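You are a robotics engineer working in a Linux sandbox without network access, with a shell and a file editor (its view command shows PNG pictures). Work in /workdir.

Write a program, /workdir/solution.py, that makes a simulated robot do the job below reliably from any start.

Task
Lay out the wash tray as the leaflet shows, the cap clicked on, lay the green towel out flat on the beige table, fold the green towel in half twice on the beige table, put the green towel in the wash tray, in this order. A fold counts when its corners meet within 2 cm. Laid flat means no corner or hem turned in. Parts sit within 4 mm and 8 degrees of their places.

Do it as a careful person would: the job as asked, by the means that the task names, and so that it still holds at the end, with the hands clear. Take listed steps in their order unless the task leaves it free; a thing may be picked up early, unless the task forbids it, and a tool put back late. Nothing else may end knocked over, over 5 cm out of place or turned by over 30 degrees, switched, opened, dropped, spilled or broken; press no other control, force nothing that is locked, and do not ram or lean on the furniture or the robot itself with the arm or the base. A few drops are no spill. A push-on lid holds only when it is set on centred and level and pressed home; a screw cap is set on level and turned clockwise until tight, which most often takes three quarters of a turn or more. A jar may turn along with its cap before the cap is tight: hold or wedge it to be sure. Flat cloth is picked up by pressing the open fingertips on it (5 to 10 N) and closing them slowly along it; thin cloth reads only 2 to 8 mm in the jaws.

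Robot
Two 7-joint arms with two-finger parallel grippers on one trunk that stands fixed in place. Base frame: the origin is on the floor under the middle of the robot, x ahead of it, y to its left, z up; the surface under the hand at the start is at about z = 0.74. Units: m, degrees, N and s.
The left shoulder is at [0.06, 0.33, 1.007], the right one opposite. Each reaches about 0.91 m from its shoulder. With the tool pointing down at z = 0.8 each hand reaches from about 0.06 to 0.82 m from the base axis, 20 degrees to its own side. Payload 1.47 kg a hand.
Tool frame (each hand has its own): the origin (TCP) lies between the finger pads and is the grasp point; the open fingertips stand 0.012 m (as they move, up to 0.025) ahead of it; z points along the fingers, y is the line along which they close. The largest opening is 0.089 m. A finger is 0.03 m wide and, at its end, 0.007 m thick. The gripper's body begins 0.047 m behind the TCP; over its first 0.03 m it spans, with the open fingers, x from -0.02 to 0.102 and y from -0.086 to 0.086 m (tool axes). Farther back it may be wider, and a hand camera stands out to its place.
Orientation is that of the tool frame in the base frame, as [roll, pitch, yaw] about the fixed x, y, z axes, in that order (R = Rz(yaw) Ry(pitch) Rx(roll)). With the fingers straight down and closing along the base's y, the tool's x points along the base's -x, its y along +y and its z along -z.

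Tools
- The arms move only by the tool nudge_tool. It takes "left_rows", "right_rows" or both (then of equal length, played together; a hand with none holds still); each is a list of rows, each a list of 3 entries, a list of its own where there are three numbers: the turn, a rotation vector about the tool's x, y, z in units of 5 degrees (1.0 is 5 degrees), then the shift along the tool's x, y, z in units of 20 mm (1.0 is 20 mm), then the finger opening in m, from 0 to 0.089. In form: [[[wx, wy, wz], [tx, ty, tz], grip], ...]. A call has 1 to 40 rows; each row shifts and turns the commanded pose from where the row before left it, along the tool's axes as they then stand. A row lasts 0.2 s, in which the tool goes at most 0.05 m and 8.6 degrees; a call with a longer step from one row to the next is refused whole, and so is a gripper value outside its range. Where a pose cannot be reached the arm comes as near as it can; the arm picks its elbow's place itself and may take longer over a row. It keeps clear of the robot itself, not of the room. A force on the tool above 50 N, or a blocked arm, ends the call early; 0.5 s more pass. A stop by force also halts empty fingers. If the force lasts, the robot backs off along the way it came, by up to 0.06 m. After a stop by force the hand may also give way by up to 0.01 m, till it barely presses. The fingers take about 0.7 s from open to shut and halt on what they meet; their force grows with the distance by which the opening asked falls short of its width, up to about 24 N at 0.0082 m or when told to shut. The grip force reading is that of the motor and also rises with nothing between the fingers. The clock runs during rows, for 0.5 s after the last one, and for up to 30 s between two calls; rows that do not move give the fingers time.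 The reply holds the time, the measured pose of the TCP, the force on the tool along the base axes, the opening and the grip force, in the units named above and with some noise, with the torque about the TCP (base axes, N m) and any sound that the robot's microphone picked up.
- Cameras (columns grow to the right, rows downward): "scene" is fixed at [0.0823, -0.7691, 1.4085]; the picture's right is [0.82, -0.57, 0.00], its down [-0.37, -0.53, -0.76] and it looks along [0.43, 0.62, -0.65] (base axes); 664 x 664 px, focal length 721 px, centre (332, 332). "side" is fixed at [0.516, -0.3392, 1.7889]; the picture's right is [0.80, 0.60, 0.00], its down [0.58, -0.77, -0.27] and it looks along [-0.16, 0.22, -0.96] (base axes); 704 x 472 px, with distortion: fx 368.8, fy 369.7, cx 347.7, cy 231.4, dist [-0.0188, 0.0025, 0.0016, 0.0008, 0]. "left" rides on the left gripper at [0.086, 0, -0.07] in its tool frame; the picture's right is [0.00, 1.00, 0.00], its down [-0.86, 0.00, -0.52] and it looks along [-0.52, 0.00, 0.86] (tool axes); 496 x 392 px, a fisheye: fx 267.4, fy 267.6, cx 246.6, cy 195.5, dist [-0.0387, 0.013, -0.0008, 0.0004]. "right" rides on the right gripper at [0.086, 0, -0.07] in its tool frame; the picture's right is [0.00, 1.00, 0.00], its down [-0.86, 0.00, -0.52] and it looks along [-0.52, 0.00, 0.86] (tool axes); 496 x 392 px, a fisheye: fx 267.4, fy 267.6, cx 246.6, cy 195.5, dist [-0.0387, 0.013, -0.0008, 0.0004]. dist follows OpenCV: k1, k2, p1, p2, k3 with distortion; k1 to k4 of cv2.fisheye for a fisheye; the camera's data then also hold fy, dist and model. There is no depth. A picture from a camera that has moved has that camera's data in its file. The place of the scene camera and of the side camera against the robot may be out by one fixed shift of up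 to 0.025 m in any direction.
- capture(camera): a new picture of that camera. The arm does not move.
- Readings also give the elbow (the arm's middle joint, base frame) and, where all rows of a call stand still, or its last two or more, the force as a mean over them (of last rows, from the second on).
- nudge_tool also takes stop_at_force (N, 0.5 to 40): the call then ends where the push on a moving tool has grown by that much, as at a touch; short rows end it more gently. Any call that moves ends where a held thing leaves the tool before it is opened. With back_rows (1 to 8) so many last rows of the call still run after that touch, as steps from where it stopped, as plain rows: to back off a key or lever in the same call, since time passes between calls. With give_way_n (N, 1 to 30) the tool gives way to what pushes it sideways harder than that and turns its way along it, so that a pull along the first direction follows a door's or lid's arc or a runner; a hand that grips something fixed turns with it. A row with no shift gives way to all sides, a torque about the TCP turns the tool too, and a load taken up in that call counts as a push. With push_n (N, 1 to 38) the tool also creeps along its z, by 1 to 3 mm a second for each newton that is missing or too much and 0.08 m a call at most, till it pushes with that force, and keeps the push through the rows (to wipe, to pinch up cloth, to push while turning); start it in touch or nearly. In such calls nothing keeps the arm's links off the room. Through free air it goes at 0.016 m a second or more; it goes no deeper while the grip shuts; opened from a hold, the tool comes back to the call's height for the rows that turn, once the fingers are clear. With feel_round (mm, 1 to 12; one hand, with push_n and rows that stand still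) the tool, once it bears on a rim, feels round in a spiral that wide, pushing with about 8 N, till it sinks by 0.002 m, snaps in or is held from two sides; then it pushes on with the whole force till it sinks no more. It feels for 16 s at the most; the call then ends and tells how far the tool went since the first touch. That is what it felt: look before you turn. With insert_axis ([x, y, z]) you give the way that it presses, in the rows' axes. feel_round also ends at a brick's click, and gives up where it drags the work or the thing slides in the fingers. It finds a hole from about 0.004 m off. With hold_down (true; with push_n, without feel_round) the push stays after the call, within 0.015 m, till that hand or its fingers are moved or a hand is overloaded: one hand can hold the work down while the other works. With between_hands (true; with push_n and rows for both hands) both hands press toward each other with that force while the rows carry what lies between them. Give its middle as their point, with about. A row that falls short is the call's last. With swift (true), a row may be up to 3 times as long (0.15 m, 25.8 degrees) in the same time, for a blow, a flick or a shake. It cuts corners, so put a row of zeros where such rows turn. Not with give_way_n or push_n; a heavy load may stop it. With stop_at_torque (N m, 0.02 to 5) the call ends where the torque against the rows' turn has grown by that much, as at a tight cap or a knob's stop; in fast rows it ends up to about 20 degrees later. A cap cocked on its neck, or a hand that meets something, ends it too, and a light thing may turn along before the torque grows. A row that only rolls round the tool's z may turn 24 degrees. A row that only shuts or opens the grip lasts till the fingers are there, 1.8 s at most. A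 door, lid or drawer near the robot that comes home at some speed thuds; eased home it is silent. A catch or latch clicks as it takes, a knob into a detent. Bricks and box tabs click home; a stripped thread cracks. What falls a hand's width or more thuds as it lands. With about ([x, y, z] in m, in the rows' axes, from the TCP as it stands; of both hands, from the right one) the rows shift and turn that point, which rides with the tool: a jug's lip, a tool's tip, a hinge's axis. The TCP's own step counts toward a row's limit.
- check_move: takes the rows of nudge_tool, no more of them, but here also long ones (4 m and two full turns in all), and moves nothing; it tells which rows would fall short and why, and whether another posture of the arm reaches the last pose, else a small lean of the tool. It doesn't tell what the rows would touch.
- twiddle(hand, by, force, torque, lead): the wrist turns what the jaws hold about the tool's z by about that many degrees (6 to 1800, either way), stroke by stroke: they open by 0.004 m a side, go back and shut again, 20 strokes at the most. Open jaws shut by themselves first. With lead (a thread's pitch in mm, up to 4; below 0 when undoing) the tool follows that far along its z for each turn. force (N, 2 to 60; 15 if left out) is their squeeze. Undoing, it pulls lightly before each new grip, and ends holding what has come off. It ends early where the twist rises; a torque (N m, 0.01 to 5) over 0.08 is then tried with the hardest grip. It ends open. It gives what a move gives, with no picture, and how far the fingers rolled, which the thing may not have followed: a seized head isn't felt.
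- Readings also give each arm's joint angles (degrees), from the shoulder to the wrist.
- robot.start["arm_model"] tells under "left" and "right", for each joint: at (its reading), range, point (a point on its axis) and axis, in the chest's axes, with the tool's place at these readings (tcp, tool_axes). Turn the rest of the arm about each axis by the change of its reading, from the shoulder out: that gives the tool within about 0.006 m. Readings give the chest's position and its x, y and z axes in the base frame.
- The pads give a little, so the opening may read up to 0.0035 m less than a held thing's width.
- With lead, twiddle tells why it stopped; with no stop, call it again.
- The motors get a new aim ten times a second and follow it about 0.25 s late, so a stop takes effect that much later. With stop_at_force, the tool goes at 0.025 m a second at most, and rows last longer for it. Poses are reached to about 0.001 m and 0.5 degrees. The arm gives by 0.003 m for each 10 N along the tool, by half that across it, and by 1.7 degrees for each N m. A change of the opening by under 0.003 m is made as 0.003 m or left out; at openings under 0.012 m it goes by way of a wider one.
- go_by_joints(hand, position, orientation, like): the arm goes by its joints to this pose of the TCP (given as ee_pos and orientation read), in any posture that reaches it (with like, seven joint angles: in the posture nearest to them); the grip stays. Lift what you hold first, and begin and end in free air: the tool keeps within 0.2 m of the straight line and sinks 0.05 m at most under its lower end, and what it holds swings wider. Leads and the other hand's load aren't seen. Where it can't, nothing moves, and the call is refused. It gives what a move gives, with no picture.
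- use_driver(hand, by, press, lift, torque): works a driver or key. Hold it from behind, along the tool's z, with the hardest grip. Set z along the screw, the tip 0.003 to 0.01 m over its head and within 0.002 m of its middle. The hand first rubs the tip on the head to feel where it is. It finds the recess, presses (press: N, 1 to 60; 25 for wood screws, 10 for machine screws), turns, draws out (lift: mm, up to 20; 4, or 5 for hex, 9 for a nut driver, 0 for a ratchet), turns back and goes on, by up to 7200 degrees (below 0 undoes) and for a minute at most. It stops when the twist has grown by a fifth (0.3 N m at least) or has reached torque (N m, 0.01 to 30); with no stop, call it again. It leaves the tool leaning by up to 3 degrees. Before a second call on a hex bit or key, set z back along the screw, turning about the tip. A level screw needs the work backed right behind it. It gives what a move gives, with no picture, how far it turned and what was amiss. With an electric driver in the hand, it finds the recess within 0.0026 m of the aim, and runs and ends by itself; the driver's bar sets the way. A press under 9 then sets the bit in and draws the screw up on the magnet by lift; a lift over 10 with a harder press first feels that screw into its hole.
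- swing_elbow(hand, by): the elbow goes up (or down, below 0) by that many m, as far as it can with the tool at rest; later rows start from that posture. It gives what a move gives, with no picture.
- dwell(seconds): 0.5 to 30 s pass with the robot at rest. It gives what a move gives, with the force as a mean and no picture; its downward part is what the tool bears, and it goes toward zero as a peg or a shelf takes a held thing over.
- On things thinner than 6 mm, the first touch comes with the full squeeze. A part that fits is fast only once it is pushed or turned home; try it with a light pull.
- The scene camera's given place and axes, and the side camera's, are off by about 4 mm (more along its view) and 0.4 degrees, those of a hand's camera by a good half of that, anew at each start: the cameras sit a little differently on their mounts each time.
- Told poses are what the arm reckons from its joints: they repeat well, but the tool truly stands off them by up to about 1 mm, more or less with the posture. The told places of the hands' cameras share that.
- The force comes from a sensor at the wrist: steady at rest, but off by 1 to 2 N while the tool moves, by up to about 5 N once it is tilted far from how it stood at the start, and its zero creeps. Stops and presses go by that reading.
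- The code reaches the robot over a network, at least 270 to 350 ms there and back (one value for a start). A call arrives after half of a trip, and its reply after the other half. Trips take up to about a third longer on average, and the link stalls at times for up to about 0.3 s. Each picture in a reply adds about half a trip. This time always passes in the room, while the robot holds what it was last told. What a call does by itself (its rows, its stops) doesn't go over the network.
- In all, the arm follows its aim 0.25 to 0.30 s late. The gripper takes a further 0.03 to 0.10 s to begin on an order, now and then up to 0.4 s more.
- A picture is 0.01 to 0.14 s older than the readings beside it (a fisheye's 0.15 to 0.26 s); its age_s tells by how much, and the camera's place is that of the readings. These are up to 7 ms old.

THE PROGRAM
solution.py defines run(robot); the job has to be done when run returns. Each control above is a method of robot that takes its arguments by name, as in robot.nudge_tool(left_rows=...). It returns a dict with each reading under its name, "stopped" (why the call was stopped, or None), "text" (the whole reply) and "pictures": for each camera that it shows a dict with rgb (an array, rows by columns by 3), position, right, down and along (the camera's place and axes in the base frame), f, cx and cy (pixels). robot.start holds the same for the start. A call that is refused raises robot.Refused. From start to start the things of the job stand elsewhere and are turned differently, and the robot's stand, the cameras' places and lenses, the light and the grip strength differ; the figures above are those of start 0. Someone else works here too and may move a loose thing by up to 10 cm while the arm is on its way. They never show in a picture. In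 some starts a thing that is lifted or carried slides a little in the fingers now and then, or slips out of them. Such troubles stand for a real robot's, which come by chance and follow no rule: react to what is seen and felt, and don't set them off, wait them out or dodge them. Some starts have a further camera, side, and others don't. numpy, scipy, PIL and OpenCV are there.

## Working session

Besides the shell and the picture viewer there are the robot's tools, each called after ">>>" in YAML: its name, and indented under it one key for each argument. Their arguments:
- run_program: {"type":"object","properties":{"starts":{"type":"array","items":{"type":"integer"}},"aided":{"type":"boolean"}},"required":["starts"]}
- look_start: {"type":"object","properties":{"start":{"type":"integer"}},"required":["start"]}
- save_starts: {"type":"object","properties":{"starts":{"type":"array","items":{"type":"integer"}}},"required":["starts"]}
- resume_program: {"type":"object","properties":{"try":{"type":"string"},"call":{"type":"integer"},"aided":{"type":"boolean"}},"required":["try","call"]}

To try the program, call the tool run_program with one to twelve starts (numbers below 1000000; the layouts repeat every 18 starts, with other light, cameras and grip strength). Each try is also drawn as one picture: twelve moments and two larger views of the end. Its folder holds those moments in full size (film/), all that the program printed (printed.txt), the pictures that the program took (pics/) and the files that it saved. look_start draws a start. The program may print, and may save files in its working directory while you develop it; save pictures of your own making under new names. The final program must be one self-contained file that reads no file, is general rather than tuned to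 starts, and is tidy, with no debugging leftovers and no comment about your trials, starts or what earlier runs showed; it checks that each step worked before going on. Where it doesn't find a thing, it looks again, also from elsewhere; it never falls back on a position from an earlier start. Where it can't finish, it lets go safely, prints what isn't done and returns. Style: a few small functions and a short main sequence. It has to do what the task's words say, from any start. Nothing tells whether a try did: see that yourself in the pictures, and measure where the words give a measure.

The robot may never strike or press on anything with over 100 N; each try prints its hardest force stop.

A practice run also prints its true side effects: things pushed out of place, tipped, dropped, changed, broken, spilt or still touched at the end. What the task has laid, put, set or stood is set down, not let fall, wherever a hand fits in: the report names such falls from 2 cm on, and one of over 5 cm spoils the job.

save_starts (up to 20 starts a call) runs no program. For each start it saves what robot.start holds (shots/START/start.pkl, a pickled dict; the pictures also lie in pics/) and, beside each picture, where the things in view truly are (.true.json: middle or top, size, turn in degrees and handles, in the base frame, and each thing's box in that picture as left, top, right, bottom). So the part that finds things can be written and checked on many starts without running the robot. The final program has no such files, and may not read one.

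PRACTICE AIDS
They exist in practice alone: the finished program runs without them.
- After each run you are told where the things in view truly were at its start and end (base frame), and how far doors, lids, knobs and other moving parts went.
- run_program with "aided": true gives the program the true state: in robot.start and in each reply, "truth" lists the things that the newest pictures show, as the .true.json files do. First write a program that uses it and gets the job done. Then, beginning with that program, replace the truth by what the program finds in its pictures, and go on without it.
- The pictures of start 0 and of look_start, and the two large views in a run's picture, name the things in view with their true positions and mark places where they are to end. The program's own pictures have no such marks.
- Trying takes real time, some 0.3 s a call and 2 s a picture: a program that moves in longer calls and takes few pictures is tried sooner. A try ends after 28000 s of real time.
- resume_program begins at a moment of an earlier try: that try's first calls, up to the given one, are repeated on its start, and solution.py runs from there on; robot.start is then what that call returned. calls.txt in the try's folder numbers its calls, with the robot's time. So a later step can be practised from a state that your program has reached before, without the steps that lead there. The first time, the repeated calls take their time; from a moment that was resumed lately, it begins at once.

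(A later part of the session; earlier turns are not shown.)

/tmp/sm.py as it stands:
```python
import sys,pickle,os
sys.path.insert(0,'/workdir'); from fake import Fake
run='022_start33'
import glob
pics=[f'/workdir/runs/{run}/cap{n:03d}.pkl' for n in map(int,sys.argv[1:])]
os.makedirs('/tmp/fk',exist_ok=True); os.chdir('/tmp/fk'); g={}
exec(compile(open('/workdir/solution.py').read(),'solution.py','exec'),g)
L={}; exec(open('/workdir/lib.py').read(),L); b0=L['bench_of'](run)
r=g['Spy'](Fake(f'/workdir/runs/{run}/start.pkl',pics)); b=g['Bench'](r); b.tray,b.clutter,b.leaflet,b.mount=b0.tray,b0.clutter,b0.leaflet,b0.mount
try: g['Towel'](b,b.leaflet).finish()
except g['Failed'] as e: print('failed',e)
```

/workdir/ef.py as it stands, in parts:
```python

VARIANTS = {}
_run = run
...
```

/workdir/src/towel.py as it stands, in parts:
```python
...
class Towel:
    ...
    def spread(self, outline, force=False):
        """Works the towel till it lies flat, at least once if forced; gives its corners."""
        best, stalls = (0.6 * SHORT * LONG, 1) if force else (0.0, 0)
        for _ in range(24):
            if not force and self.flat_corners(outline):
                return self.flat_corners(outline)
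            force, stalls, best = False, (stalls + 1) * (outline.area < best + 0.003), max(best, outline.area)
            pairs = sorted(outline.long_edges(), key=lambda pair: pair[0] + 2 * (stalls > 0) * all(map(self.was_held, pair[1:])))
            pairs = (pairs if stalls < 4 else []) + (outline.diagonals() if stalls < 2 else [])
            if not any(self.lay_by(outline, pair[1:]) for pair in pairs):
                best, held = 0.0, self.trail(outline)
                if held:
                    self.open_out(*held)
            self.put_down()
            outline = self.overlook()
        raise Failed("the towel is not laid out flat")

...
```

```bash
cd /workdir; cat src/room.py src/parts.py src/outline.py; cat final.py; cat build.sh
```

```text
# ---------------------------------------------------------------- the work place

# how high a thing of each colour may stand over the table
TALLEST = {"table": -1, "white": 0.14, "grey": 0.07, "dark": 1, "wood": 0.03, "green": 0.08, "pink": 0.16,
           "magenta": 0.16, "orange": 0.04, "yellow": 0.11, "blue": 0.14}
HIGH = TABLE + 0.27
PARK = {"left": (np.array([0.36, 0.40, 1.10]), down(35, -15)), "right": (np.array([0.36, -0.40, 1.10]), down(-35, -15))}


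def obstacles(views):
    """Points of a 1 cm grid that stand on the table and that every view shows as filled by something."""
    grid = np.moveaxis(np.mgrid[0.15:1.05:0.01, -0.7:0.8:0.01, TABLE + 0.01:TABLE + 0.175:0.01], 0, -1)
    filled, seen = np.ones(grid.shape[:3], bool), np.zeros(grid.shape[:3])
    for view in views:
        points = grid[filled]
        pixels = view.pixels(points)
        shown = sample(view.clear, pixels) > 0.99
        limits = ndimage.maximum_filter(np.float32([TALLEST[name] for name in NAMES])[view.labels], 5)
        seen[filled] += shown
        filled[filled.copy()] = ~shown | (sample(limits, pixels) > points[:, 2] - TABLE - 0.005)
    filled &= seen >= 3
    for level in range(1, filled.shape[2]):
        below = ndimage.binary_closing(filled[..., level - 1], np.ones((3, 3))) | filled[..., level - 1]
        filled[..., level] &= below | np.roll(below, 1, 0)
    return grid[filled]


def easel(ups, sides, backs=0.0):
    """Points of the leaflet's easel, by their shares of the way up, to the left, and from the card to the prop."""
    ups, sides, backs = (np.ravel(shares) for shares in np.broadcast_arrays(ups, sides, backs))
    return np.c_[0.145 * ups - 0.0965 + 0.193 * (1 - ups) * backs, 0.21 * sides, 0.265 * ups]


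def find_leaflet(views, tray):
    """The points that the leaflet fills: it stands behind the tray, where a white border meets the table."""
    poses = np.mgrid[0.27:0.44:0.01, -0.01:0.15:0.01, 0:1, -16:17:4].reshape(4, -1).T + tray
    borders = [np.vstack([easel(np.linspace(0.08, 0.7, 8), [[-1 - grow / 0.21], [1 + grow / 0.21]]),
                          easel(-grow / 0.3, np.linspace(-0.9, 0.9, 14))]) for grow in (-0.009, 0.009)]
    inner, outer = (np.array([posed(border, pose) for pose in poses]) for border in borders)
    score = sum(sample(view.mask("white", "grey") * view.clear, view.pixels(inner))
                * sample(view.mask("table", "wood") * view.clear, view.pixels(outer)) for view in views).sum(1)
    note("leaflet", poses[score.argmax()] - tray, score.max())
    return posed(easel(*np.mgrid[0:1:24j, -1.02:1.02:36j, 0:1:12j]), poses[score.argmax()])


def hand_spheres(gap):
    """The gripper as spheres [x, y, z, radius] in the tool frame."""
    half = [(0.007, gap / 2 + 0.005, 0.012, 0.008), (-0.007, gap / 2 + 0.005, 0.012, 0.008), (0, gap / 2 + 0.008, -0.015, 0.015),
            (0, gap / 2 + 0.02, -0.045, 0.018), (0, gap / 2 + 0.03, -0.065, 0.016),
            (0, 0.018, -0.075, 0.036), (0, 0.018, -0.11, 0.036), (0, 0.015, -0.14, 0.038)]
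    middle = [(-0.042, 0, -0.098, 0.024), (0.088, 0, -0.075, 0.022), (0.06, 0, -0.11, 0.012), (0, 0, -0.18, 0.045), (0, 0, -0.24, 0.055)]
    return np.vstack([half, np.array(half) * [1, -1, 1, 1], middle])


class Bench(Arms):
    """The robot together with what it has seen of the table."""

    def __init__(self, robot):
        super().__init__(robot)
        self.mount = {hand: np.zeros(6) for hand in SIDE}
        self.beige = {hand: View(robot.start["pictures"][hand]).beige for hand in SIDE}
        self.views, self.tray, self.clutter, self.leaflet = [], None, None, None

    def look(self, hand):
        return View(self.robot.capture(camera=hand)["pictures"][hand], self.mount[hand], self.beige[hand])

    def travel(self, hand, place, axes, grip=None):
        """Takes an empty hand up, over and down to a pose."""
        here, high = self.place(hand), HIGH
        if np.linalg.norm(here - place) < 0.07 and Rotation.from_matrix(axes @ self.axes(hand).T).magnitude() < 0.3:
            return self.move(hand, place, axes, grip)
        if here[2] < high - 0.01:
            self.move(hand, self.over(hand, here, self.axes(hand), high), speed=0.24)
        above = self.over(hand, place, axes, high)
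        if not self.swing(hand, above, axes):
            if self.grip[OTHER[hand]] > 0:
                self.park(OTHER[hand])
            if not self.swing(hand, above, axes):
                return False
        if np.linalg.norm(above - place) > 0.002 or grip is not None and abs(grip - self.grip[hand]) > 0.002:
            return self.move(hand, place, axes, grip, speed=0.24)
        return True

    def over(self, hand, place, axes, height):
        """A place at that height over the given one, drawn toward the shoulder as far as the arm needs it."""
        inward = unit((self.model[hand].shoulder - place) * [1, 1, 0])
        for shift in np.arange(0, 0.2, 0.02):
            above = np.r_[place[:2], max(place[2], height)] + shift * inward
            if self.model[hand].solve(above, axes, margin=3.0) is not None:
                return above
        return np.r_[place[:2], max(place[2], height)]

    def park(self, hand):
        place, axes = PARK[hand]
        if np.linalg.norm(self.place(hand) - place) > 0.02:
            if self.place(hand)[2] < HIGH - 0.01:
                self.move(hand, self.over(hand, self.place(hand), self.axes(hand), HIGH), speed=0.24)
            self.swing(hand, place, axes)

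    def survey(self, shift=0.0):
        """Pictures of the whole table from both hands, and the clutter that they show."""
        self.views = []
        for hand, far in (("left", 0.22), ("right", -0.13)):
            self.park(OTHER[hand])
            for place, axes in ((np.array([0.43, SIDE[hand] * 0.05 + shift, 1.09]), down(-SIDE[hand] * 10, -12)),
                                (np.array([0.69, far + shift, 1.09]), down(180, 25, 0)), PARK[hand]):
                if self.travel(hand, place, axes, OPEN):
                    self.views.append(self.look(hand))
        self.clutter = obstacles(self.views)

    def measure_tray(self):
        """Finds the tray and uses it to calibrate the right hand's camera."""
        for shift in (0.0, -0.06, 0.06):
            self.survey(shift)
            pose, agreement = find(TRAY, self.views)
            if agreement > 0.3:
                break
        else:
            raise Failed("the wash tray was not found")
        pose[3] = wrap(pose[3], 90)
        self.leaflet = find_leaflet(self.views, pose)
        own = self.views[-3:]
        for yaw, height, ahead in ((-90, 0.15, 0.10), (-180, 0.24, 0.08), (-270, 0.15, 0.10)):
            place, axes = posed(np.array([ahead, 0, height]), pose), down(yaw + pose[3], -8)
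            if self.travel("right", place, axes):
                own.append(self.look("right"))
        self.mount["right"], self.tray = calibrate(TRAY, pose, own)
        self.views += own[3:]
        self.clutter = obstacles(self.views)

    def in_tray(self, x, y, height=0.0):
        return posed(np.array([x, y, height]), self.tray)

    def from_tray(self, points):
        """How far points lie ahead of the tray's middle and to its left."""
        return ((np.asarray(points)[..., :2] - self.tray[:2]) @ turn(UP, self.tray[3])[:2, :2]).T

    def may_lie(self, pose):
        """Whether a loose part can rest in that pose: on the open table, or in the tray."""
        x, y = self.from_tray(pose)
        if abs(x) < 0.153 and abs(y) < 0.145:
            return pose[2] > 0 and (pose[2] > BAY) == (x > 0.06)
        return pose[2] == 0 and -0.19 < x < 0.5 and -0.2 < y < (0.85 if x > 0.17 else 0.61)

    def retire(self):
        """Sets down whatever a hand still holds, and takes both hands out of the way."""
        for hand in SIDE:
            if self.gap(hand) > self.grip[hand] + 0.0015 and self.now[hand + "_grasp_force"] > 3:
                self.move(hand, at(self.place(hand), 0.015), stop_at_force=4)
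                self.move(hand, grip=min(self.gap(hand) + 0.02, OPEN), least=3)
            self.park(hand)


def room(tree, poses, gap, load=np.zeros((0, 3))):
    """The least distance from the gripper, and from points that it carries, to the points of a tree."""
    spheres = np.vstack([hand_spheres(gap), np.c_[load, np.zeros(len(load))]])
    centres = np.array([place + spheres[:, :3] @ axes.T for place, axes in poses])
    over_table = np.where(spheres[:, 3] > 0.015, centres[..., 2] - TABLE, 1.0)
    return (np.minimum(tree.query(centres, distance_upper_bound=0.12)[0], over_table) - spheres[:, 3]).min()


# ---------------------------------------------------------------- the parts of the wash tray

def label_signs(pose, view):
    """For each degree round the bottle, how surely a view shows its white label (above 0) or its yellow wall."""
    pose, normals = fit(BOTTLE, pose, [view], reaches=(0.004, 0.002))[0], np.c_[heading(np.arange(360)).T, np.zeros(360)]
    ring = at(pose[:2], pose[2]) + 0.025 * normals + np.linspace(0.04, 0.062, 5)[:, None, None] * UP
    distance, pixels = np.linalg.norm(view.place - ring, axis=-1), view.pixels(ring)
    facing = np.clip(np.sum((view.place - ring) * normals, -1) / distance - 0.2, 0, 1) * sample(view.clear, pixels)
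    return np.sum(facing ** 2 / distance * np.clip(4 * sample(view.tint[..., 1], pixels) + 1.4, -1, 1), 0)


def label_bearing(signs):
    score = ndimage.uniform_filter1d(signs, 161, mode="wrap")
    return bearing(heading(np.flatnonzero(score > score.max() - 1e-4 * np.ptp(score))).sum(1))


class Part:
    """A loose part: how high over its foot the fingertips take it, and where it was last seen."""

    def __init__(self, name, shape, tips):
        self.name, self.shape, self.tips = name, shape, tips
        self.pose, self.signs, self.barred = None, np.zeros(360), []

    def holds(self):
        """Ways to take it, upright ones first: the yaw against its own, the lean, and its width between the fingers."""
        shape = self.shape
        sides = [(yaw, shape.width) for yaw in range(0, 360, 20 if shape.round else 180)]
        sides += [(yaw, shape.length) for yaw in (90, 270) if not shape.round and shape.length < 0.08]
        return [(yaw, lean, width) for lean in (0, -15, 15, -30, 30, -42, -54) for yaw, width in sides]

    def grasp(self, pose, hold):
        yaw, lean, width = hold
        axes = down(pose[3] + yaw, lean)
        pads = at(pose[:2], pose[2] + 0.006 + max(self.tips, 0.011 * bool(lean)))
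        return pads + (0.006 - fingertip(width)) * axes[:, 2], axes

    def spot(self, views, wanted, heights=(0.0,)):
        """Takes its pose from the views, if they show it."""
        results = [] if self.pose is None else [fit(self.shape, self.pose, views)]
        for height in heights:
            if not any(agreement > 0.7 for _, agreement in results):
                results.append(find(self.shape, views, wanted, height))
        pose, agreement = max(results, key=lambda result: result[1])
        if agreement < (0.35 if self.pose is not None and np.linalg.norm(pose[:2] - self.pose[:2]) < 0.01 else 0.45):
            note("spot", self.name, "NOT FOUND", results)
            return False
        if self.shape is BOTTLE:
            stayed = self.pose is not None and np.linalg.norm(pose[:2] - self.pose[:2]) < 0.008
            self.signs = stayed * self.signs + sum(label_signs(pose, view) for view in views)
            pose[3] = label_bearing(self.signs)
        elif self.pose is not None:
            pose[3] = self.pose[3] + (0 if self.shape.round else wrap(pose[3] - self.pose[3], 180))
        note("spot", self.name, pose, round(agreement, 2))
        self.pose = pose
        return True

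    def off(self, goal):
        """How far it is from a pose: the shift in m, and the turn in degrees."""
        period = {BOTTLE: 360, CAP: 1e-6}.get(self.shape, 180)
        return np.linalg.norm(self.pose[:2] - goal[:2]), abs(wrap(self.pose[3] - goal[3], period))


class Layout:
    """Brings the parts to their places in the tray."""

    def __init__(self, bench):
        self.bench, self.placed = bench, []
        self.parts = [Part("soap dish", DISH, 0.010), Part("soap", SOAP, 0.014), Part("scrubber", SCRUBBER, 0.016),
                      Part("bottle", BOTTLE, 0.046), Part("cap", CAP, 0.005)]
        self.take_stock()

    def take_stock(self):
        """Finds the parts that are not yet placed in the bench's survey, and takes all parts out of its clutter."""
        bench = self.bench
        for part in self.parts:
            if part in self.placed or part.spot(bench.views, bench.may_lie, (0.0, BAY, DECK)):
                beside = cKDTree(posed(part.shape.solid, part.pose)[:, :2]).query(bench.clutter[:, :2])[0] < 0.022
                bench.clutter = bench.clutter[~beside]

    def solids(self, *without):
        things = [posed(part.shape.solid, part.pose) for part in self.parts if part not in without and part.pose is not None]
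        return np.vstack([self.bench.leaflet, *things])

    def tree(self, *without):
        return cKDTree(np.vstack([self.bench.clutter, self.solids(*without)]))

    def goal(self, part):
        dish, _, _, bottle, _ = self.parts
        if part.shape is SOAP:
            return dish.pose + [0, 0, 0.004, 0]
        if part.shape is CAP:
            return bottle.pose + [0, 0, 0.094, 0]
        y, height, yaw = {DISH: (0.085, 0.020, 90), SCRUBBER: (-0.008, 0.018, 0), BOTTLE: (-0.0905, 0.008, 180)}[part.shape]
        return np.r_[self.bench.in_tray(0.1055, y)[:2], height, yaw + self.bench.tray[3]]

    def carries(self, tree, hand, part, hold, goals):
        """Ways to carry the part to one of the goals, low ones first, each with the room that it leaves."""
        bench, (start, axes) = self.bench, part.grasp(part.pose, hold)
        load = (posed(part.shape.solid[::2], part.pose) - start) @ axes
        for height, goal, via in itertools.product((0.015, 0.05, 0.08, 0.12, 0.18), goals, ([], [(0.09, 0.2)], [(-0.02, 0.2)])):
            end, turned = part.grasp(goal, hold)
            first, last = (place + UP * max(height - foot, 0.036 * (foot > 0)) for place, foot in ((start, part.pose[2]), (end, goal[2])))
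            between = [bench.in_tray(*point, start[2] - TABLE - part.pose[2] + max(height, 0.05)) for point in via]
            poses = [(first, axes)] + bench.route(hand, (first, axes), between + [last], turned)
            free = room(tree, poses, hold[2], load)
            if free > 0 and bench.reaches(hand, [(end, turned), poses[0]] + poses[::-2]):
                yield free, goal, poses

    def free_spots(self, tree, hand, part):
        """Poses on the table where the right hand can take the part upright."""
        shoulder = self.bench.model[hand].shoulder[:2]
        spots = [self.bench.in_tray(x, y, 0.01) for y in (0.23, 0.29, 0.35, 0.41) for x in (0.14, 0.08, 0.2, 0.02, -0.04)]
        spots.sort(key=lambda spot: -round(min(tree.query(spot)[0], 0.085), 2))
        return [np.r_[spot[:2], 0, part.pose[3] + bearing(spot[:2] - shoulder) - bearing(part.pose[:2] - shoulder) + extra]
< truncated lines 276-308 >
...aside = self.best_plan(other, [False])
                if aside[0] > best[0]:
                    part, best = other, aside
                    break
        note("plan", part.name, best[:4], best[0] > -1 and best[4][0][0])
        if best[0] < -0.008:
            raise Failed(f"the {part.name} is out of reach")
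        return part, *best[1:]

    def approach(self, part, hand, hold):
        """Comes down to the part, looking at it on the way; False if it is not where it was."""
        bench, before = self.bench, part.pose
        bench.park(OTHER[hand])
        for back in (0.11, 0.05):
            place, axes = part.grasp(part.pose, hold)
            if not bench.travel(hand, place - back * axes[:, 2], axes, OPEN):
                part.barred.append((hand, hold))
                return False
            if not part.spot([bench.look(hand)], lambda pose: np.linalg.norm(pose[:2] - before[:2]) < 0.16 and bench.may_lie(pose)
                             or np.linalg.norm(pose[:2] - before[:2]) < 0.03, [before[2]]):
                part.pose = None
                return False
            shift, twist = part.off(before)
            if shift > 0.012 or twist > 12:
                return False
        return True

    def pick(self, part, hand, hold):
        bench, (place, axes) = self.bench, part.grasp(part.pose, hold)
        bench.move(hand, place - 0.03 * axes[:, 2], axes, min(hold[2] + 0.02, OPEN), speed=0.1, least=2)
        bench.move(hand, place, axes, stop_at_force=5)
        if np.linalg.norm(bench.place(hand) - place) < 0.008:
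            bench.move(hand, grip=hold[2] + 0.004, least=2)
            bench.move(hand, grip=hold[2] - 0.012, least=5)
            if abs(bench.gap(hand) - hold[2]) < 0.006:
                part.barred = []
                return True
        part.barred.append((hand, hold))
        self.let_go(hand, hold[2])
        return False

    def let_go(self, hand, width):
        bench = self.bench
        bench.move(hand, grip=min(width + 0.012, OPEN), least=3)
        bench.move(hand, bench.place(hand) - 0.05 * bench.axes(hand)[:, 2], speed=0.12)

    def sag(self, part, hand, hold):
        """How far the camera shows the part to hang below its intended seat in the fingers."""
        bench = self.bench
        yaw = bearing([bench.axes(hand)[1, 1], -bench.axes(hand)[0, 1]]) - hold[0]
        meant = np.r_[bench.place(hand) - part.grasp(np.array([0, 0, 0, yaw]), hold)[0], yaw]
        seen, agreement = fit(part.shape, meant, [bench.look(hand)], [2], (0.008, 0.004, 0.002))
        note("inhand", meant, seen - meant, round(agreement, 2))
        return meant[2] - seen[2] if agreement > 0.2 else np.nan

    def set_down(self, part, hand, hold, goal, slide):
        """Lowers the part till it bears and works it in where it has met a rim; True if it is down."""
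        bench, (place, axes) = self.bench, part.grasp(goal, hold)
        if goal[2] > 0:
            bench.move(hand, place + (0.028 + slide) * UP, axes, speed=0.1)
        bench.move(hand, place - 0.008 * UP, axes, speed=0.015 if goal[2] > 0 else 0.025, stop_at_force=4)
        limit = place[2] + slide + (0.005 if part.shape is CAP else 0.003)
        for options in ({}, {"feel_round": 4}):
            if goal[2] > 0 and bench.place(hand)[2] > limit:
                bench.move(hand, least=10, push_n=8, **options)
        note("down", bench.place(hand) - place, slide)
        if goal[2] > 0 and part.shape is CAP:
            return bench.place(hand)[2] < limit + 0.002 and self.press_home(hand)
        return goal[2] == 0 or place[2] - 0.006 < bench.place(hand)[2] < limit + 0.001

    def press_home(self, hand):
        """Presses the cap harder and harder till it is heard to click."""
        for push in (10, 14, 18, 23, 29):
            if not self.bench.snapped:
                self.bench.move(hand, least=6, push_n=push)
        return self.bench.snapped

    def shift(self, part):
        """Makes one move: the part to its place if that can be done, else it or one in its way to a free spot."""
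        bench = self.bench
        part, hand, hold, goal, poses = self.plan(part)
        if not self.approach(part, hand, hold) or not self.pick(part, hand, hold):
            return
        sag, aim = self.sag(part, hand, hold) if goal[2] > 0 else np.nan, goal
        while True:
            bench.follow([{hand: (*pose, None)} for pose in poses], speed=0.15)
            part.pose, part.signs = goal, 0.1 * np.roll(part.signs, round(goal[3] - part.pose[3]))
            if abs(bench.gap(hand) - hold[2]) > 0.006:
                part.pose = None
                break
            slide = np.nan_to_num(self.sag(part, hand, hold) - sag) if goal[2] > 0 else 0.0
            if self.set_down(part, hand, hold, goal, np.clip(slide, 0, 0.012)):
                break
            tree = self.tree(part)
            way = first_roomy(self.carries(tree, hand, part, hold, self.free_spots(tree, hand, part)), 0.012)
            if not way:
                break
            _, goal, poses = way
        self.let_go(hand, hold[2])
        if goal is not aim:
            self.inspect(aim)

    def inspect(self, place):
        """Looks at a place in the tray from two sides, and measures the tray and the parts in it anew."""
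        bench, views = self.bench, []
        for yaw in (-55, 55):
            if bench.travel("right", at(place[:2] - 0.07 * heading(yaw), 0.16), down(yaw), OPEN):
                views.append(bench.look("right"))
        tray, agreement = fit(TRAY, bench.tray, views)
        note("tray", tray, agreement)
        bench.tray = tray if agreement > 0.3 else bench.tray
        for part in self.placed:
            if np.linalg.norm(part.pose[:2] - place[:2]) < 0.02:
                part.spot(views, None, ())
        return views

    def seated(self, part):
        """Tells from a close look whether the part sits in its place."""
        if part.off(self.goal(part))[0] > 0.02:
            return False
        views = self.inspect(self.goal(part))
        if not part.spot(views, None, ()):
            part.pose = None
            return False
        shift, twist = part.off(self.goal(part))
        rise = fit(part.shape, part.pose, views, (0, 1, 2, 3))[0][2] - self.goal(part)[2]
        note("seated", part.name, shift, twist, rise)
        return shift < 0.003 and twist < 4.5 and rise < 0.003

    def put(self, part):
        self.bench.snapped = False
        for _ in range(12):
            if part.pose is None:
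                self.bench.survey()
                self.take_stock()
            elif self.bench.snapped if part.shape is CAP else self.seated(part):
                return self.placed.append(part)
            elif part.pose is not None:
                self.shift(part)
        raise Failed(f"the {part.name} is not in its place")


def first_roomy(options, enough):
    """The first option whose room is enough, else the roomiest."""
    best = None
    for option in options:
        if option[0] >= enough:
            return option
        best = option if best is None or option[0] > best[0] else best
    return best


# ---------------------------------------------------------------- the towel in pictures

SHORT, LONG = 0.270, 0.397
CELL = 0.002
# the least and the greatest depth, length and share of the whole area: flat, after each fold, and stowed
SIZES = [((0.260, 0.292), (0.380, 0.418), (1.0, 1.1)), ((0.122, 0.158), (0.380, 0.425), (0.5, 0.59)),
         ((0.122, 0.165), (0.185, 0.235), (0.26, 0.33)), ((0.122, 0.165), (0.165, 0.235), (0.23, 0.33))]


class Tip:
    """A corner of the towel's outline: its place, the ways of its two sides, and the bearing it points at."""

    def __init__(self, ring, index):
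        self.end, self.sides, anchors = ring[index], [], []
        for way in (1, -1):
            points = ring[(index + way * np.arange(6, 28)) % len(ring)]
            side = np.linalg.svd(points - points.mean(0))[2][0]
            self.sides.append(side * np.sign(side @ (points.mean(0) - self.end)))
            anchors.append(points.mean(0))
        self.angle = np.degrees(np.arccos(np.clip(self.sides[0] @ self.sides[1], -1, 1)))
        self.out = bearing(-self.sides[0] - self.sides[1])
        meeting = anchors[0] + self.sides[0] * np.linalg.lstsq(np.c_[self.sides[0], -self.sides[1]], anchors[1] - anchors[0], rcond=None)[0][0]
        self.blunt = np.linalg.norm(meeting - self.end)
        self.place = meeting if self.blunt < 0.007 else self.end

    def inside(self, depth):
        return self.end - depth * np.clip(90 / self.angle, 0.9, 1.15) * heading(self.out)

    def aim(self, other):
        """How many degrees its nearer side points past another tip."""
        return min(abs(wrap(bearing(other.place - self.place) - bearing(side))) for side in self.sides)


class Outline:
    """The towel's outline in a view, laid onto the table round the origin."""

    def __init__(self, view, origin, height=0.004):
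        self.grid = np.moveaxis(np.mgrid[-0.26:0.32:CELL, -0.2:0.68:CELL], 0, -1) + origin
        pixels = view.pixels(np.dstack([self.grid, np.full(self.grid.shape[:2], TABLE + height)]))
        green, white = (np.uint8(sample(view.mask(name), pixels) > 0.5) for name in ("green", "white"))
        green = cv2.morphologyEx(green, cv2.MORPH_OPEN, np.ones((3, 3)))
        self.stripe = white & cv2.dilate(green, np.ones((17, 17)))
        mask = cv2.morphologyEx(green | self.stripe, cv2.MORPH_CLOSE, np.ones((5, 5)))
        contours = cv2.findContours(mask, cv2.RETR_EXTERNAL, cv2.CHAIN_APPROX_NONE)[0]
        contour = max(contours, key=cv2.contourArea, default=np.zeros((1, 1, 2), np.int32))
        self.mask = cv2.drawContours(np.zeros_like(mask), [contour], 0, 1, -1)
        self.area, self.tips = self.mask.sum() * CELL ** 2, []
        if self.area > 0.003:
            self.centre = self.grid[self.mask > 0].mean(0)
            self.shade = sample(view.tint[..., 2], pixels)
            self.find_tips(self.grid[contour[:, 0, 1], contour[:, 0, 0]])

    def find_tips(self, points):
        points = ndimage.gaussian_filter1d(points, 1.0, axis=0, mode="wrap")
        run = np.r_[0, np.cumsum(np.linalg.norm(np.diff(points, axis=0), axis=1))]
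        self.ring = ring = np.stack([np.interp(np.arange(0, run[-1], CELL), run, c) for c in points.T], 1)
        before, after = ring - np.roll(ring, 14, 0), np.roll(ring, -14, 0) - ring
        bend = wrap(bearing(after.T) - bearing(before.T))
        bend *= np.sign(bend.sum())
        peaks = np.flatnonzero((bend > 40) & (bend == ndimage.maximum_filter1d(bend, 31, mode="wrap")))
        self.tips = [Tip(ring, index) for index in peaks]

    def creases(self):
        """How strongly light and shade vary on the cloth; a flat towel is even."""
        plain = cv2.erode(self.mask & ~cv2.dilate(self.stripe, np.ones((5, 5))), np.ones((5, 5))).astype(np.float32)
        fine, coarse = (cv2.GaussianBlur(self.shade * plain, (0, 0), size) / (cv2.GaussianBlur(plain, (0, 0), size) + 1e-6) for size in (1.5, 8))
        return np.abs(fine - coarse) * plain

    def stripe_slant(self):
        """1 if the stripe runs from near right to far left, -1 if the other way."""
        points = self.grid[(self.stripe & self.mask) > 0]
        return -1 if len(points) > 30 and np.cov(points.T)[0, 1] < 0 else 1

    def long_edges(self):
        """Pairs of tips that look like the ends of a long edge lying on top, where the stripe ends midway, each with its doubt."""
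        pairs, stripe = [], self.grid[(self.stripe & self.mask) > 0]
        for a, b in itertools.combinations(self.tips, 2):
            length = np.linalg.norm(a.place - b.place)
            doubts = sorted(abs(p.angle - 90) / 20 + p.aim(q) / 12 + p.blunt / 0.01 for p, q in ((a, b), (b, a)))
            aside = 0.0
            if len(stripe) > 30:
                offsets = stripe - (a.place + b.place) / 2
                over = np.percentile(offsets @ heading(bearing(a.place - b.place) + 90), [2, 98])
                aside = max(np.linalg.norm(offsets, axis=1).min(), min(-over[0], over[1]) - 0.01)
            depth = np.abs((self.ring - a.place) @ heading(bearing(a.place - b.place) + 90)).max()
            likely = aside < 0.045 and depth > 0.21 or self.area < 0.65 * SHORT * LONG and depth > 0.19 and length < 0.405
            if 0.32 < length < 0.425 and doubts[0] < 3.5 and max(a.angle, b.angle) < 120 and likely:
                pairs.append((abs(length - LONG) / 0.04 + doubts[0] + 0.3 * doubts[1] + min(aside / 0.02, 4), a, b))
        return sorted(pairs, key=lambda pair: pair[0])

    def diagonals(self):
        """Pairs of tips that lie as far apart as only opposite corners do."""
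        return [(0.0, a, b) for a, b in itertools.combinations(self.tips, 2)
                if np.linalg.norm(a.end - b.end) > 0.39 and self.area < 0.72 * SHORT * LONG and max(a.angle, b.angle) < 100]

    def corners(self, folds):
        """The corner places {hand: [near, far]} if the outline is that of the towel folded so often, across the robot."""
        if len(self.tips) < 4:
            return None
        skew = wrap(cv2.minAreaRect(self.ring.astype(np.float32))[2], 90)
        tips = [max(self.tips, key=lambda tip: tip.place @ heading(skew + way)) for way in (135, 45, -135, -45)]
        places = np.array([tip.place for tip in tips]).reshape(2, 2, 2)
        sizes = [np.linalg.norm(np.diff(places, axis=axis), axis=2).ravel() for axis in (1, 0)] + [self.area / SHORT / LONG]
        note("corners", folds, round(skew), sizes, [(int(tip.angle), int(tip.blunt * 1000)) for tip in tips])
        sized = all(np.all((low < size) & (size < high)) for size, (low, high) in zip(sizes, SIZES[folds]))
        square = folds or all(tip.blunt < 0.009 and 62 < tip.angle < 108 for tip in tips) and self.creases().max() < 0.1
        return dict(zip(SIDE, places)) if sized and square and abs(skew) < 20 else None


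"""Builds the final solution.py from src/, without the development aids."""
import re, subprocess
text = ''.join(open(f'/workdir/src/{f}.py').read() for f in 'head motion cam shapes room parts outline towel main'.split())
text = '\n'.join(l for l in text.split('\n') if not re.match(r'\s*(note|tell|report)\(', l))
while 'TUNE.get(' in text:
    a = text.index('TUNE.get('); i = a + 9; depth = 0; comma = None
    while depth or text[i] != ')':
        depth += (text[i] in '([{') - (text[i] in ')]}')
        if text[i] == ',' and not depth and comma is None: comma = i
        i += 1
    text = text[:a] + text[comma + 1:i].strip() + text[i + 1:]
text = re.sub(r'\n{4,}', '\n\n\n', text).rstrip() + '\n'
open('/workdir/solution.py', 'w').write(text)
compile(text, 'solution.py', 'exec'); print(len(text.split('\n')), 'lines')
#!/bin/bash
# build.sh parts... -> solution.py
cd /workdir; cat "$@" > solution.py; python3 -m py_compile solution.py; date
```

```bash
cd /workdir; sed -i 's/^VARIANTS = {}/VARIANTS = {0: dict(recover=True, cycles=0), 8: dict(recover=True, cycles=0)}/' ef.py; sed -i 's/for _ in range(24):/for _ in range(40):/' src/towel.py; ./mk.sh; timeout 500 python3 /tmp/sm.py 258 269 279 269 290 307 330 353 368 380 2>&1 | tail -5; grep -v '  #' /tmp/fk/log.txt | cut -c1-160 | tail -30; cat tw.py; cat keys.py | head -5
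```

```text
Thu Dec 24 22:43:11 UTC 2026
leaflet [0.39 0.09 0.   0.  ] 51.231255
pinch right 0.046 0.005 0.1 0.029000000000000026
pinch weak 0.005 0.1
pinch left 0.046 0.005 0.1 0.029000000000000026
   PINCHED [[180, 195, 3], [-93, 198, 4], [-94, 583, 3], [179, 593, 3]] top 9 {'l': [140, 552, 29], 'r': [139, 216, 29]}
   ARC [[180, 195, 3], [-93, 198, 4], [-94, 583, 3], [179, 593, 3]] top 9 {'l': [-41, 556, 44], 'r': [-48, 225, 44]}
   WIPE [[180, 195, 3], [-93, 198, 4], [-94, 583, 3], [179, 593, 3]] top 9 {'l': [-69, 557, 46], 'r': [-76, 226, 46]}
   WIPE [[180, 195, 3], [-93, 198, 4], [-94, 583, 3], [179, 593, 3]] top 9 {'l': [-83, 557, 52], 'r': [-90, 226, 52]}
   WIPE [[180, 195, 3], [-93, 198, 4], [-94, 583, 3], [179, 593, 3]] top 9 {'l': [-103, 558, 60], 'r': [-110, 226, 60]}
     TRUE towel [[0.307, -0.135, 0.758], [0.304, -0.144, 0.744], [0.304, 0.249, 0.743], [0.293, 0.244, 0.746]] 0.761 0.51 
RESULT see real 3 [[-88, 206], [-91, 197], [-91, 590], [-102, 585]] z [18, 4, 3, 6] d01,12,23,30,02,13 [16, 393, 12, 379, 384, 388] 21 0.51
   SEEN area 0.53 crease 0.08 [([-95, 194], 86, 5), ([48, 191], 86, 5), ([36, 599], 85, 7), ([-102, 591], 89, 4)]
corners 1 1 [array([0.1383, 0.1431]), array([0.3974, 0.4078]), np.float64(0.531952607519358)] [(89, 4), (85, 7), (86, 5), (86, 5)]
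corners 1 1 [array([0.1383, 0.1431]), array([0.3974, 0.4078]), np.float64(0.531952607519358)] [(89, 4), (85, 7), (86, 5), (86, 5)]
fold {'left': (0, np.float64(-178.63465749997428))}
pinch weak 0.005 0.1
pinch left 0.052 0.005 0.1 0.029000000000000026
     TRUE towel [[0.295, 0.261, 0.753], [0.292, 0.251, 0.758], [0.304, 0.255, 0.743], [0.293, 0.251, 0.746]] 0.781 0.27 
RESULT see real 3 [[-100, 602], [-103, 592], [-91, 596], [-102, 592]] z [13, 18, 3, 6] d01,12,23,30,02,13 [11, 19, 12, 12, 14, 12] 41 0.27
   SEEN area 0.30 crease 0.13 [([-93, 394], 89, 5), ([50, 407], 92, 4), ([34, 620], 89, 5), ([-108, 611], 93, 6)]
corners 2 5 [array([0.1426, 0.1439]), array([0.2174, 0.2137]), np.float64(0.2966694654352085)] [(93, 6), (89, 5), (89, 5), (92, 4)]
corners 2 5 [array([0.1426, 0.1439]), array([0.2174, 0.2137]), np.float64(0.2966694654352085)] [(93, 6), (89, 5), (89, 5), (92, 4)]
stow (0, np.float64(-175.9993625538752))
pinch weak 0.005 0.1
pinch right 0.086 0.005 0.1 0.029000000000000026
     TRUE towel [[0.277, -0.226, 0.76], [0.273, -0.236, 0.764], [0.285, -0.231, 0.749], [0.274, -0.233, 0.753]] 0.786 0.26 
     TRUE wash tray [0.396, -0.341, 0.754] -90.0 0
RESULT bay real 3 [[-118, 115], [-122, 105], [-110, 110], [-121, 108]] z [20, 24, 9, 13] d01,12,23,30,02,13 [11, 19, 11, 10, 14, 11] 46 0.26
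   SEEN area 0.27 crease 0.21 [([-120, -87], 86, 3), ([22, -79], 93, 2), ([17, 108], 93, 8), ([-124, 116], 95, 6)]
corners 3 2 [array([0.1409, 0.1414]), array([0.2032, 0.1861]), np.float64(0.27293590820039176)] [(95, 6), (93, 8), (86, 3), (93, 2)]
in bay -0.12601010346473238 0.023684589774160308 -0.08601298385592981 0.1179987901849315

def corners(b):
    return np.array(b.robot.truth['green towel']['own_corners'])

def snap(b):
    b.robot.capture(camera='scene')

def tf(b, P):
    return (np.asarray(P)[..., :2] - b.tray[:2]) @ turn(UP, b.tray[3])[:2, :2]

def mm(x):
    return (np.asarray(x) * 1000).round().astype(int).tolist()

def report(t, tag, o=None):
    b = t.bench
    if 'green towel' not in b.robot.truth: 
        return print('RESULT', tag, o and ('area %.2f' % (o.area / SHORT / LONG), o.tips and 'crease %.2f' % o.creases().max(), [(mm(p.place - t.origin), int(p.angle), int(p.blunt * 1000)) for p in o.tips]))
    C = corners(b); T = b.robot.truth['green towel']
    print('RESULT', tag, 'real %d' % (time.time() - _T0), mm(C[:, :2] - t.origin), 'z', mm(C[:, 2] - TABLE), 'd01,12,23,30,02,13', [int(np.linalg.norm(C[i] - C[j]) * 1000) for i, j in ((0, 1), (1, 2), (2, 3), (3, 0), (0, 2), (1, 3))], mm(T['top_z'] - TABLE), T['lies_open'])
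    if o and o.tips: print('   SEEN area %.2f crease %.2f' % (o.area / SHORT / LONG, o.creases().max()), [(mm(p.place - t.origin), int(p.angle), int(p.blunt * 1000)) for p in o.tips])

def clear_parts(b):
    spots = [(0.3, 0.76), (0.3, 0.64), (0.3, 0.52)]
    snap(b)
    for name, w, seat in (('white soap dish', 0.058, (0.085, 0.02, 90)), ('pink soap', 0.044, (0.085, 0.024, 90)), ('orange hand scrubber', 0.032, (-0.008, 0.018, 0)), ('white push cap', 0.033, (-0.09, 0.008, 0))):
        t = b.robot.truth.get(name)
        if not t: continue
        if tf(b, t['centre'])[0] > 0.23: continue
        b.clutter = b.clutter[np.linalg.norm(b.clutter[:, :2] - t['centre'][:2], axis=1) > 0.065]
        yaw = t['yaw'] + 90 * (name[0] == 'o'); hand = 'right' if tf(b, t['centre'])[1] < 0.42 else 'left'
        yaw = wrap(yaw + 140, 180) - 140 if hand == 'right' else wrap(yaw - 90, 180) + 90
        b.park(OTHER[hand]); b.travel(hand, at(t['centre'], 0.034), down(yaw), w + 0.02); b.move(hand, grip=w - 0.012, least=4)
        g, gy = (b.in_tray(0.1055, seat[0], seat[1] + 0.04), -90 if seat[2] else -180) if hand == 'right' else (b.in_tray(*spots.pop(0), 0.037), yaw)
        via = [(b.in_tray(0.27, 0.5, 0.07), None, None)] if hand == 'left' else []
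        b.follow([{hand: p} for p in [(at(t['centre'], 0.09), None, None), *via, (g + 0.04 * UP, down(gy), None), (g, None, None)]], speed=0.2)
        b.move(hand, grip=w + 0.012, least=2)

TUNE = {}
def tell(t, tag):
    b = t.bench
    if 'green towel' in b.robot.truth: print('  ', tag, mm(corners(b) - at(t.origin, 0)), 'top', mm(b.robot.truth['green towel']['top_z'] - TABLE), {h[0]: mm(b.place(h) - at(t.origin, 0)) for h in SIDE if b.place(h)[2] < 1.05})
KEYS = {0: [(0.0823), (-0.7691), (1.4085)], 1: [(0.7561), (-0.5328), (1.5982)], 2: [(0.3236), (-0.8773), (1.3614)], 3: [(0.1512), (-0.9924), (1.7441)], 4: [(0.3854), (-0.8519), (1.458)], 5: [(0.3608), (-0.5203), (1.5927)], 6: [(0.2262), (-0.8044), (1.3596)], 7: [(0.3192), (-0.5481), (1.5656)], 8: [(0.7875), (-0.5426), (1.6078)], 9: [(0.7312), (0.4014), (1.6242)], 10: [(0.0099), (-1.1473), (1.5356)], 11: [(0.2475), (-0.8066), (1.3952)], 12: [(0.6412), (-0.5255), (1.6247)], 13: [(0.7429), (0.4683), (1.5563)], 14: [(0.7045), (-0.6753), (1.5554)], 15: [(0.1566), (-0.7134), (1.4708)], 16: [(0.7076), (-0.6352), (1.5873)], 17: [(0.1496), (-0.6983), (1.4085)]}
```

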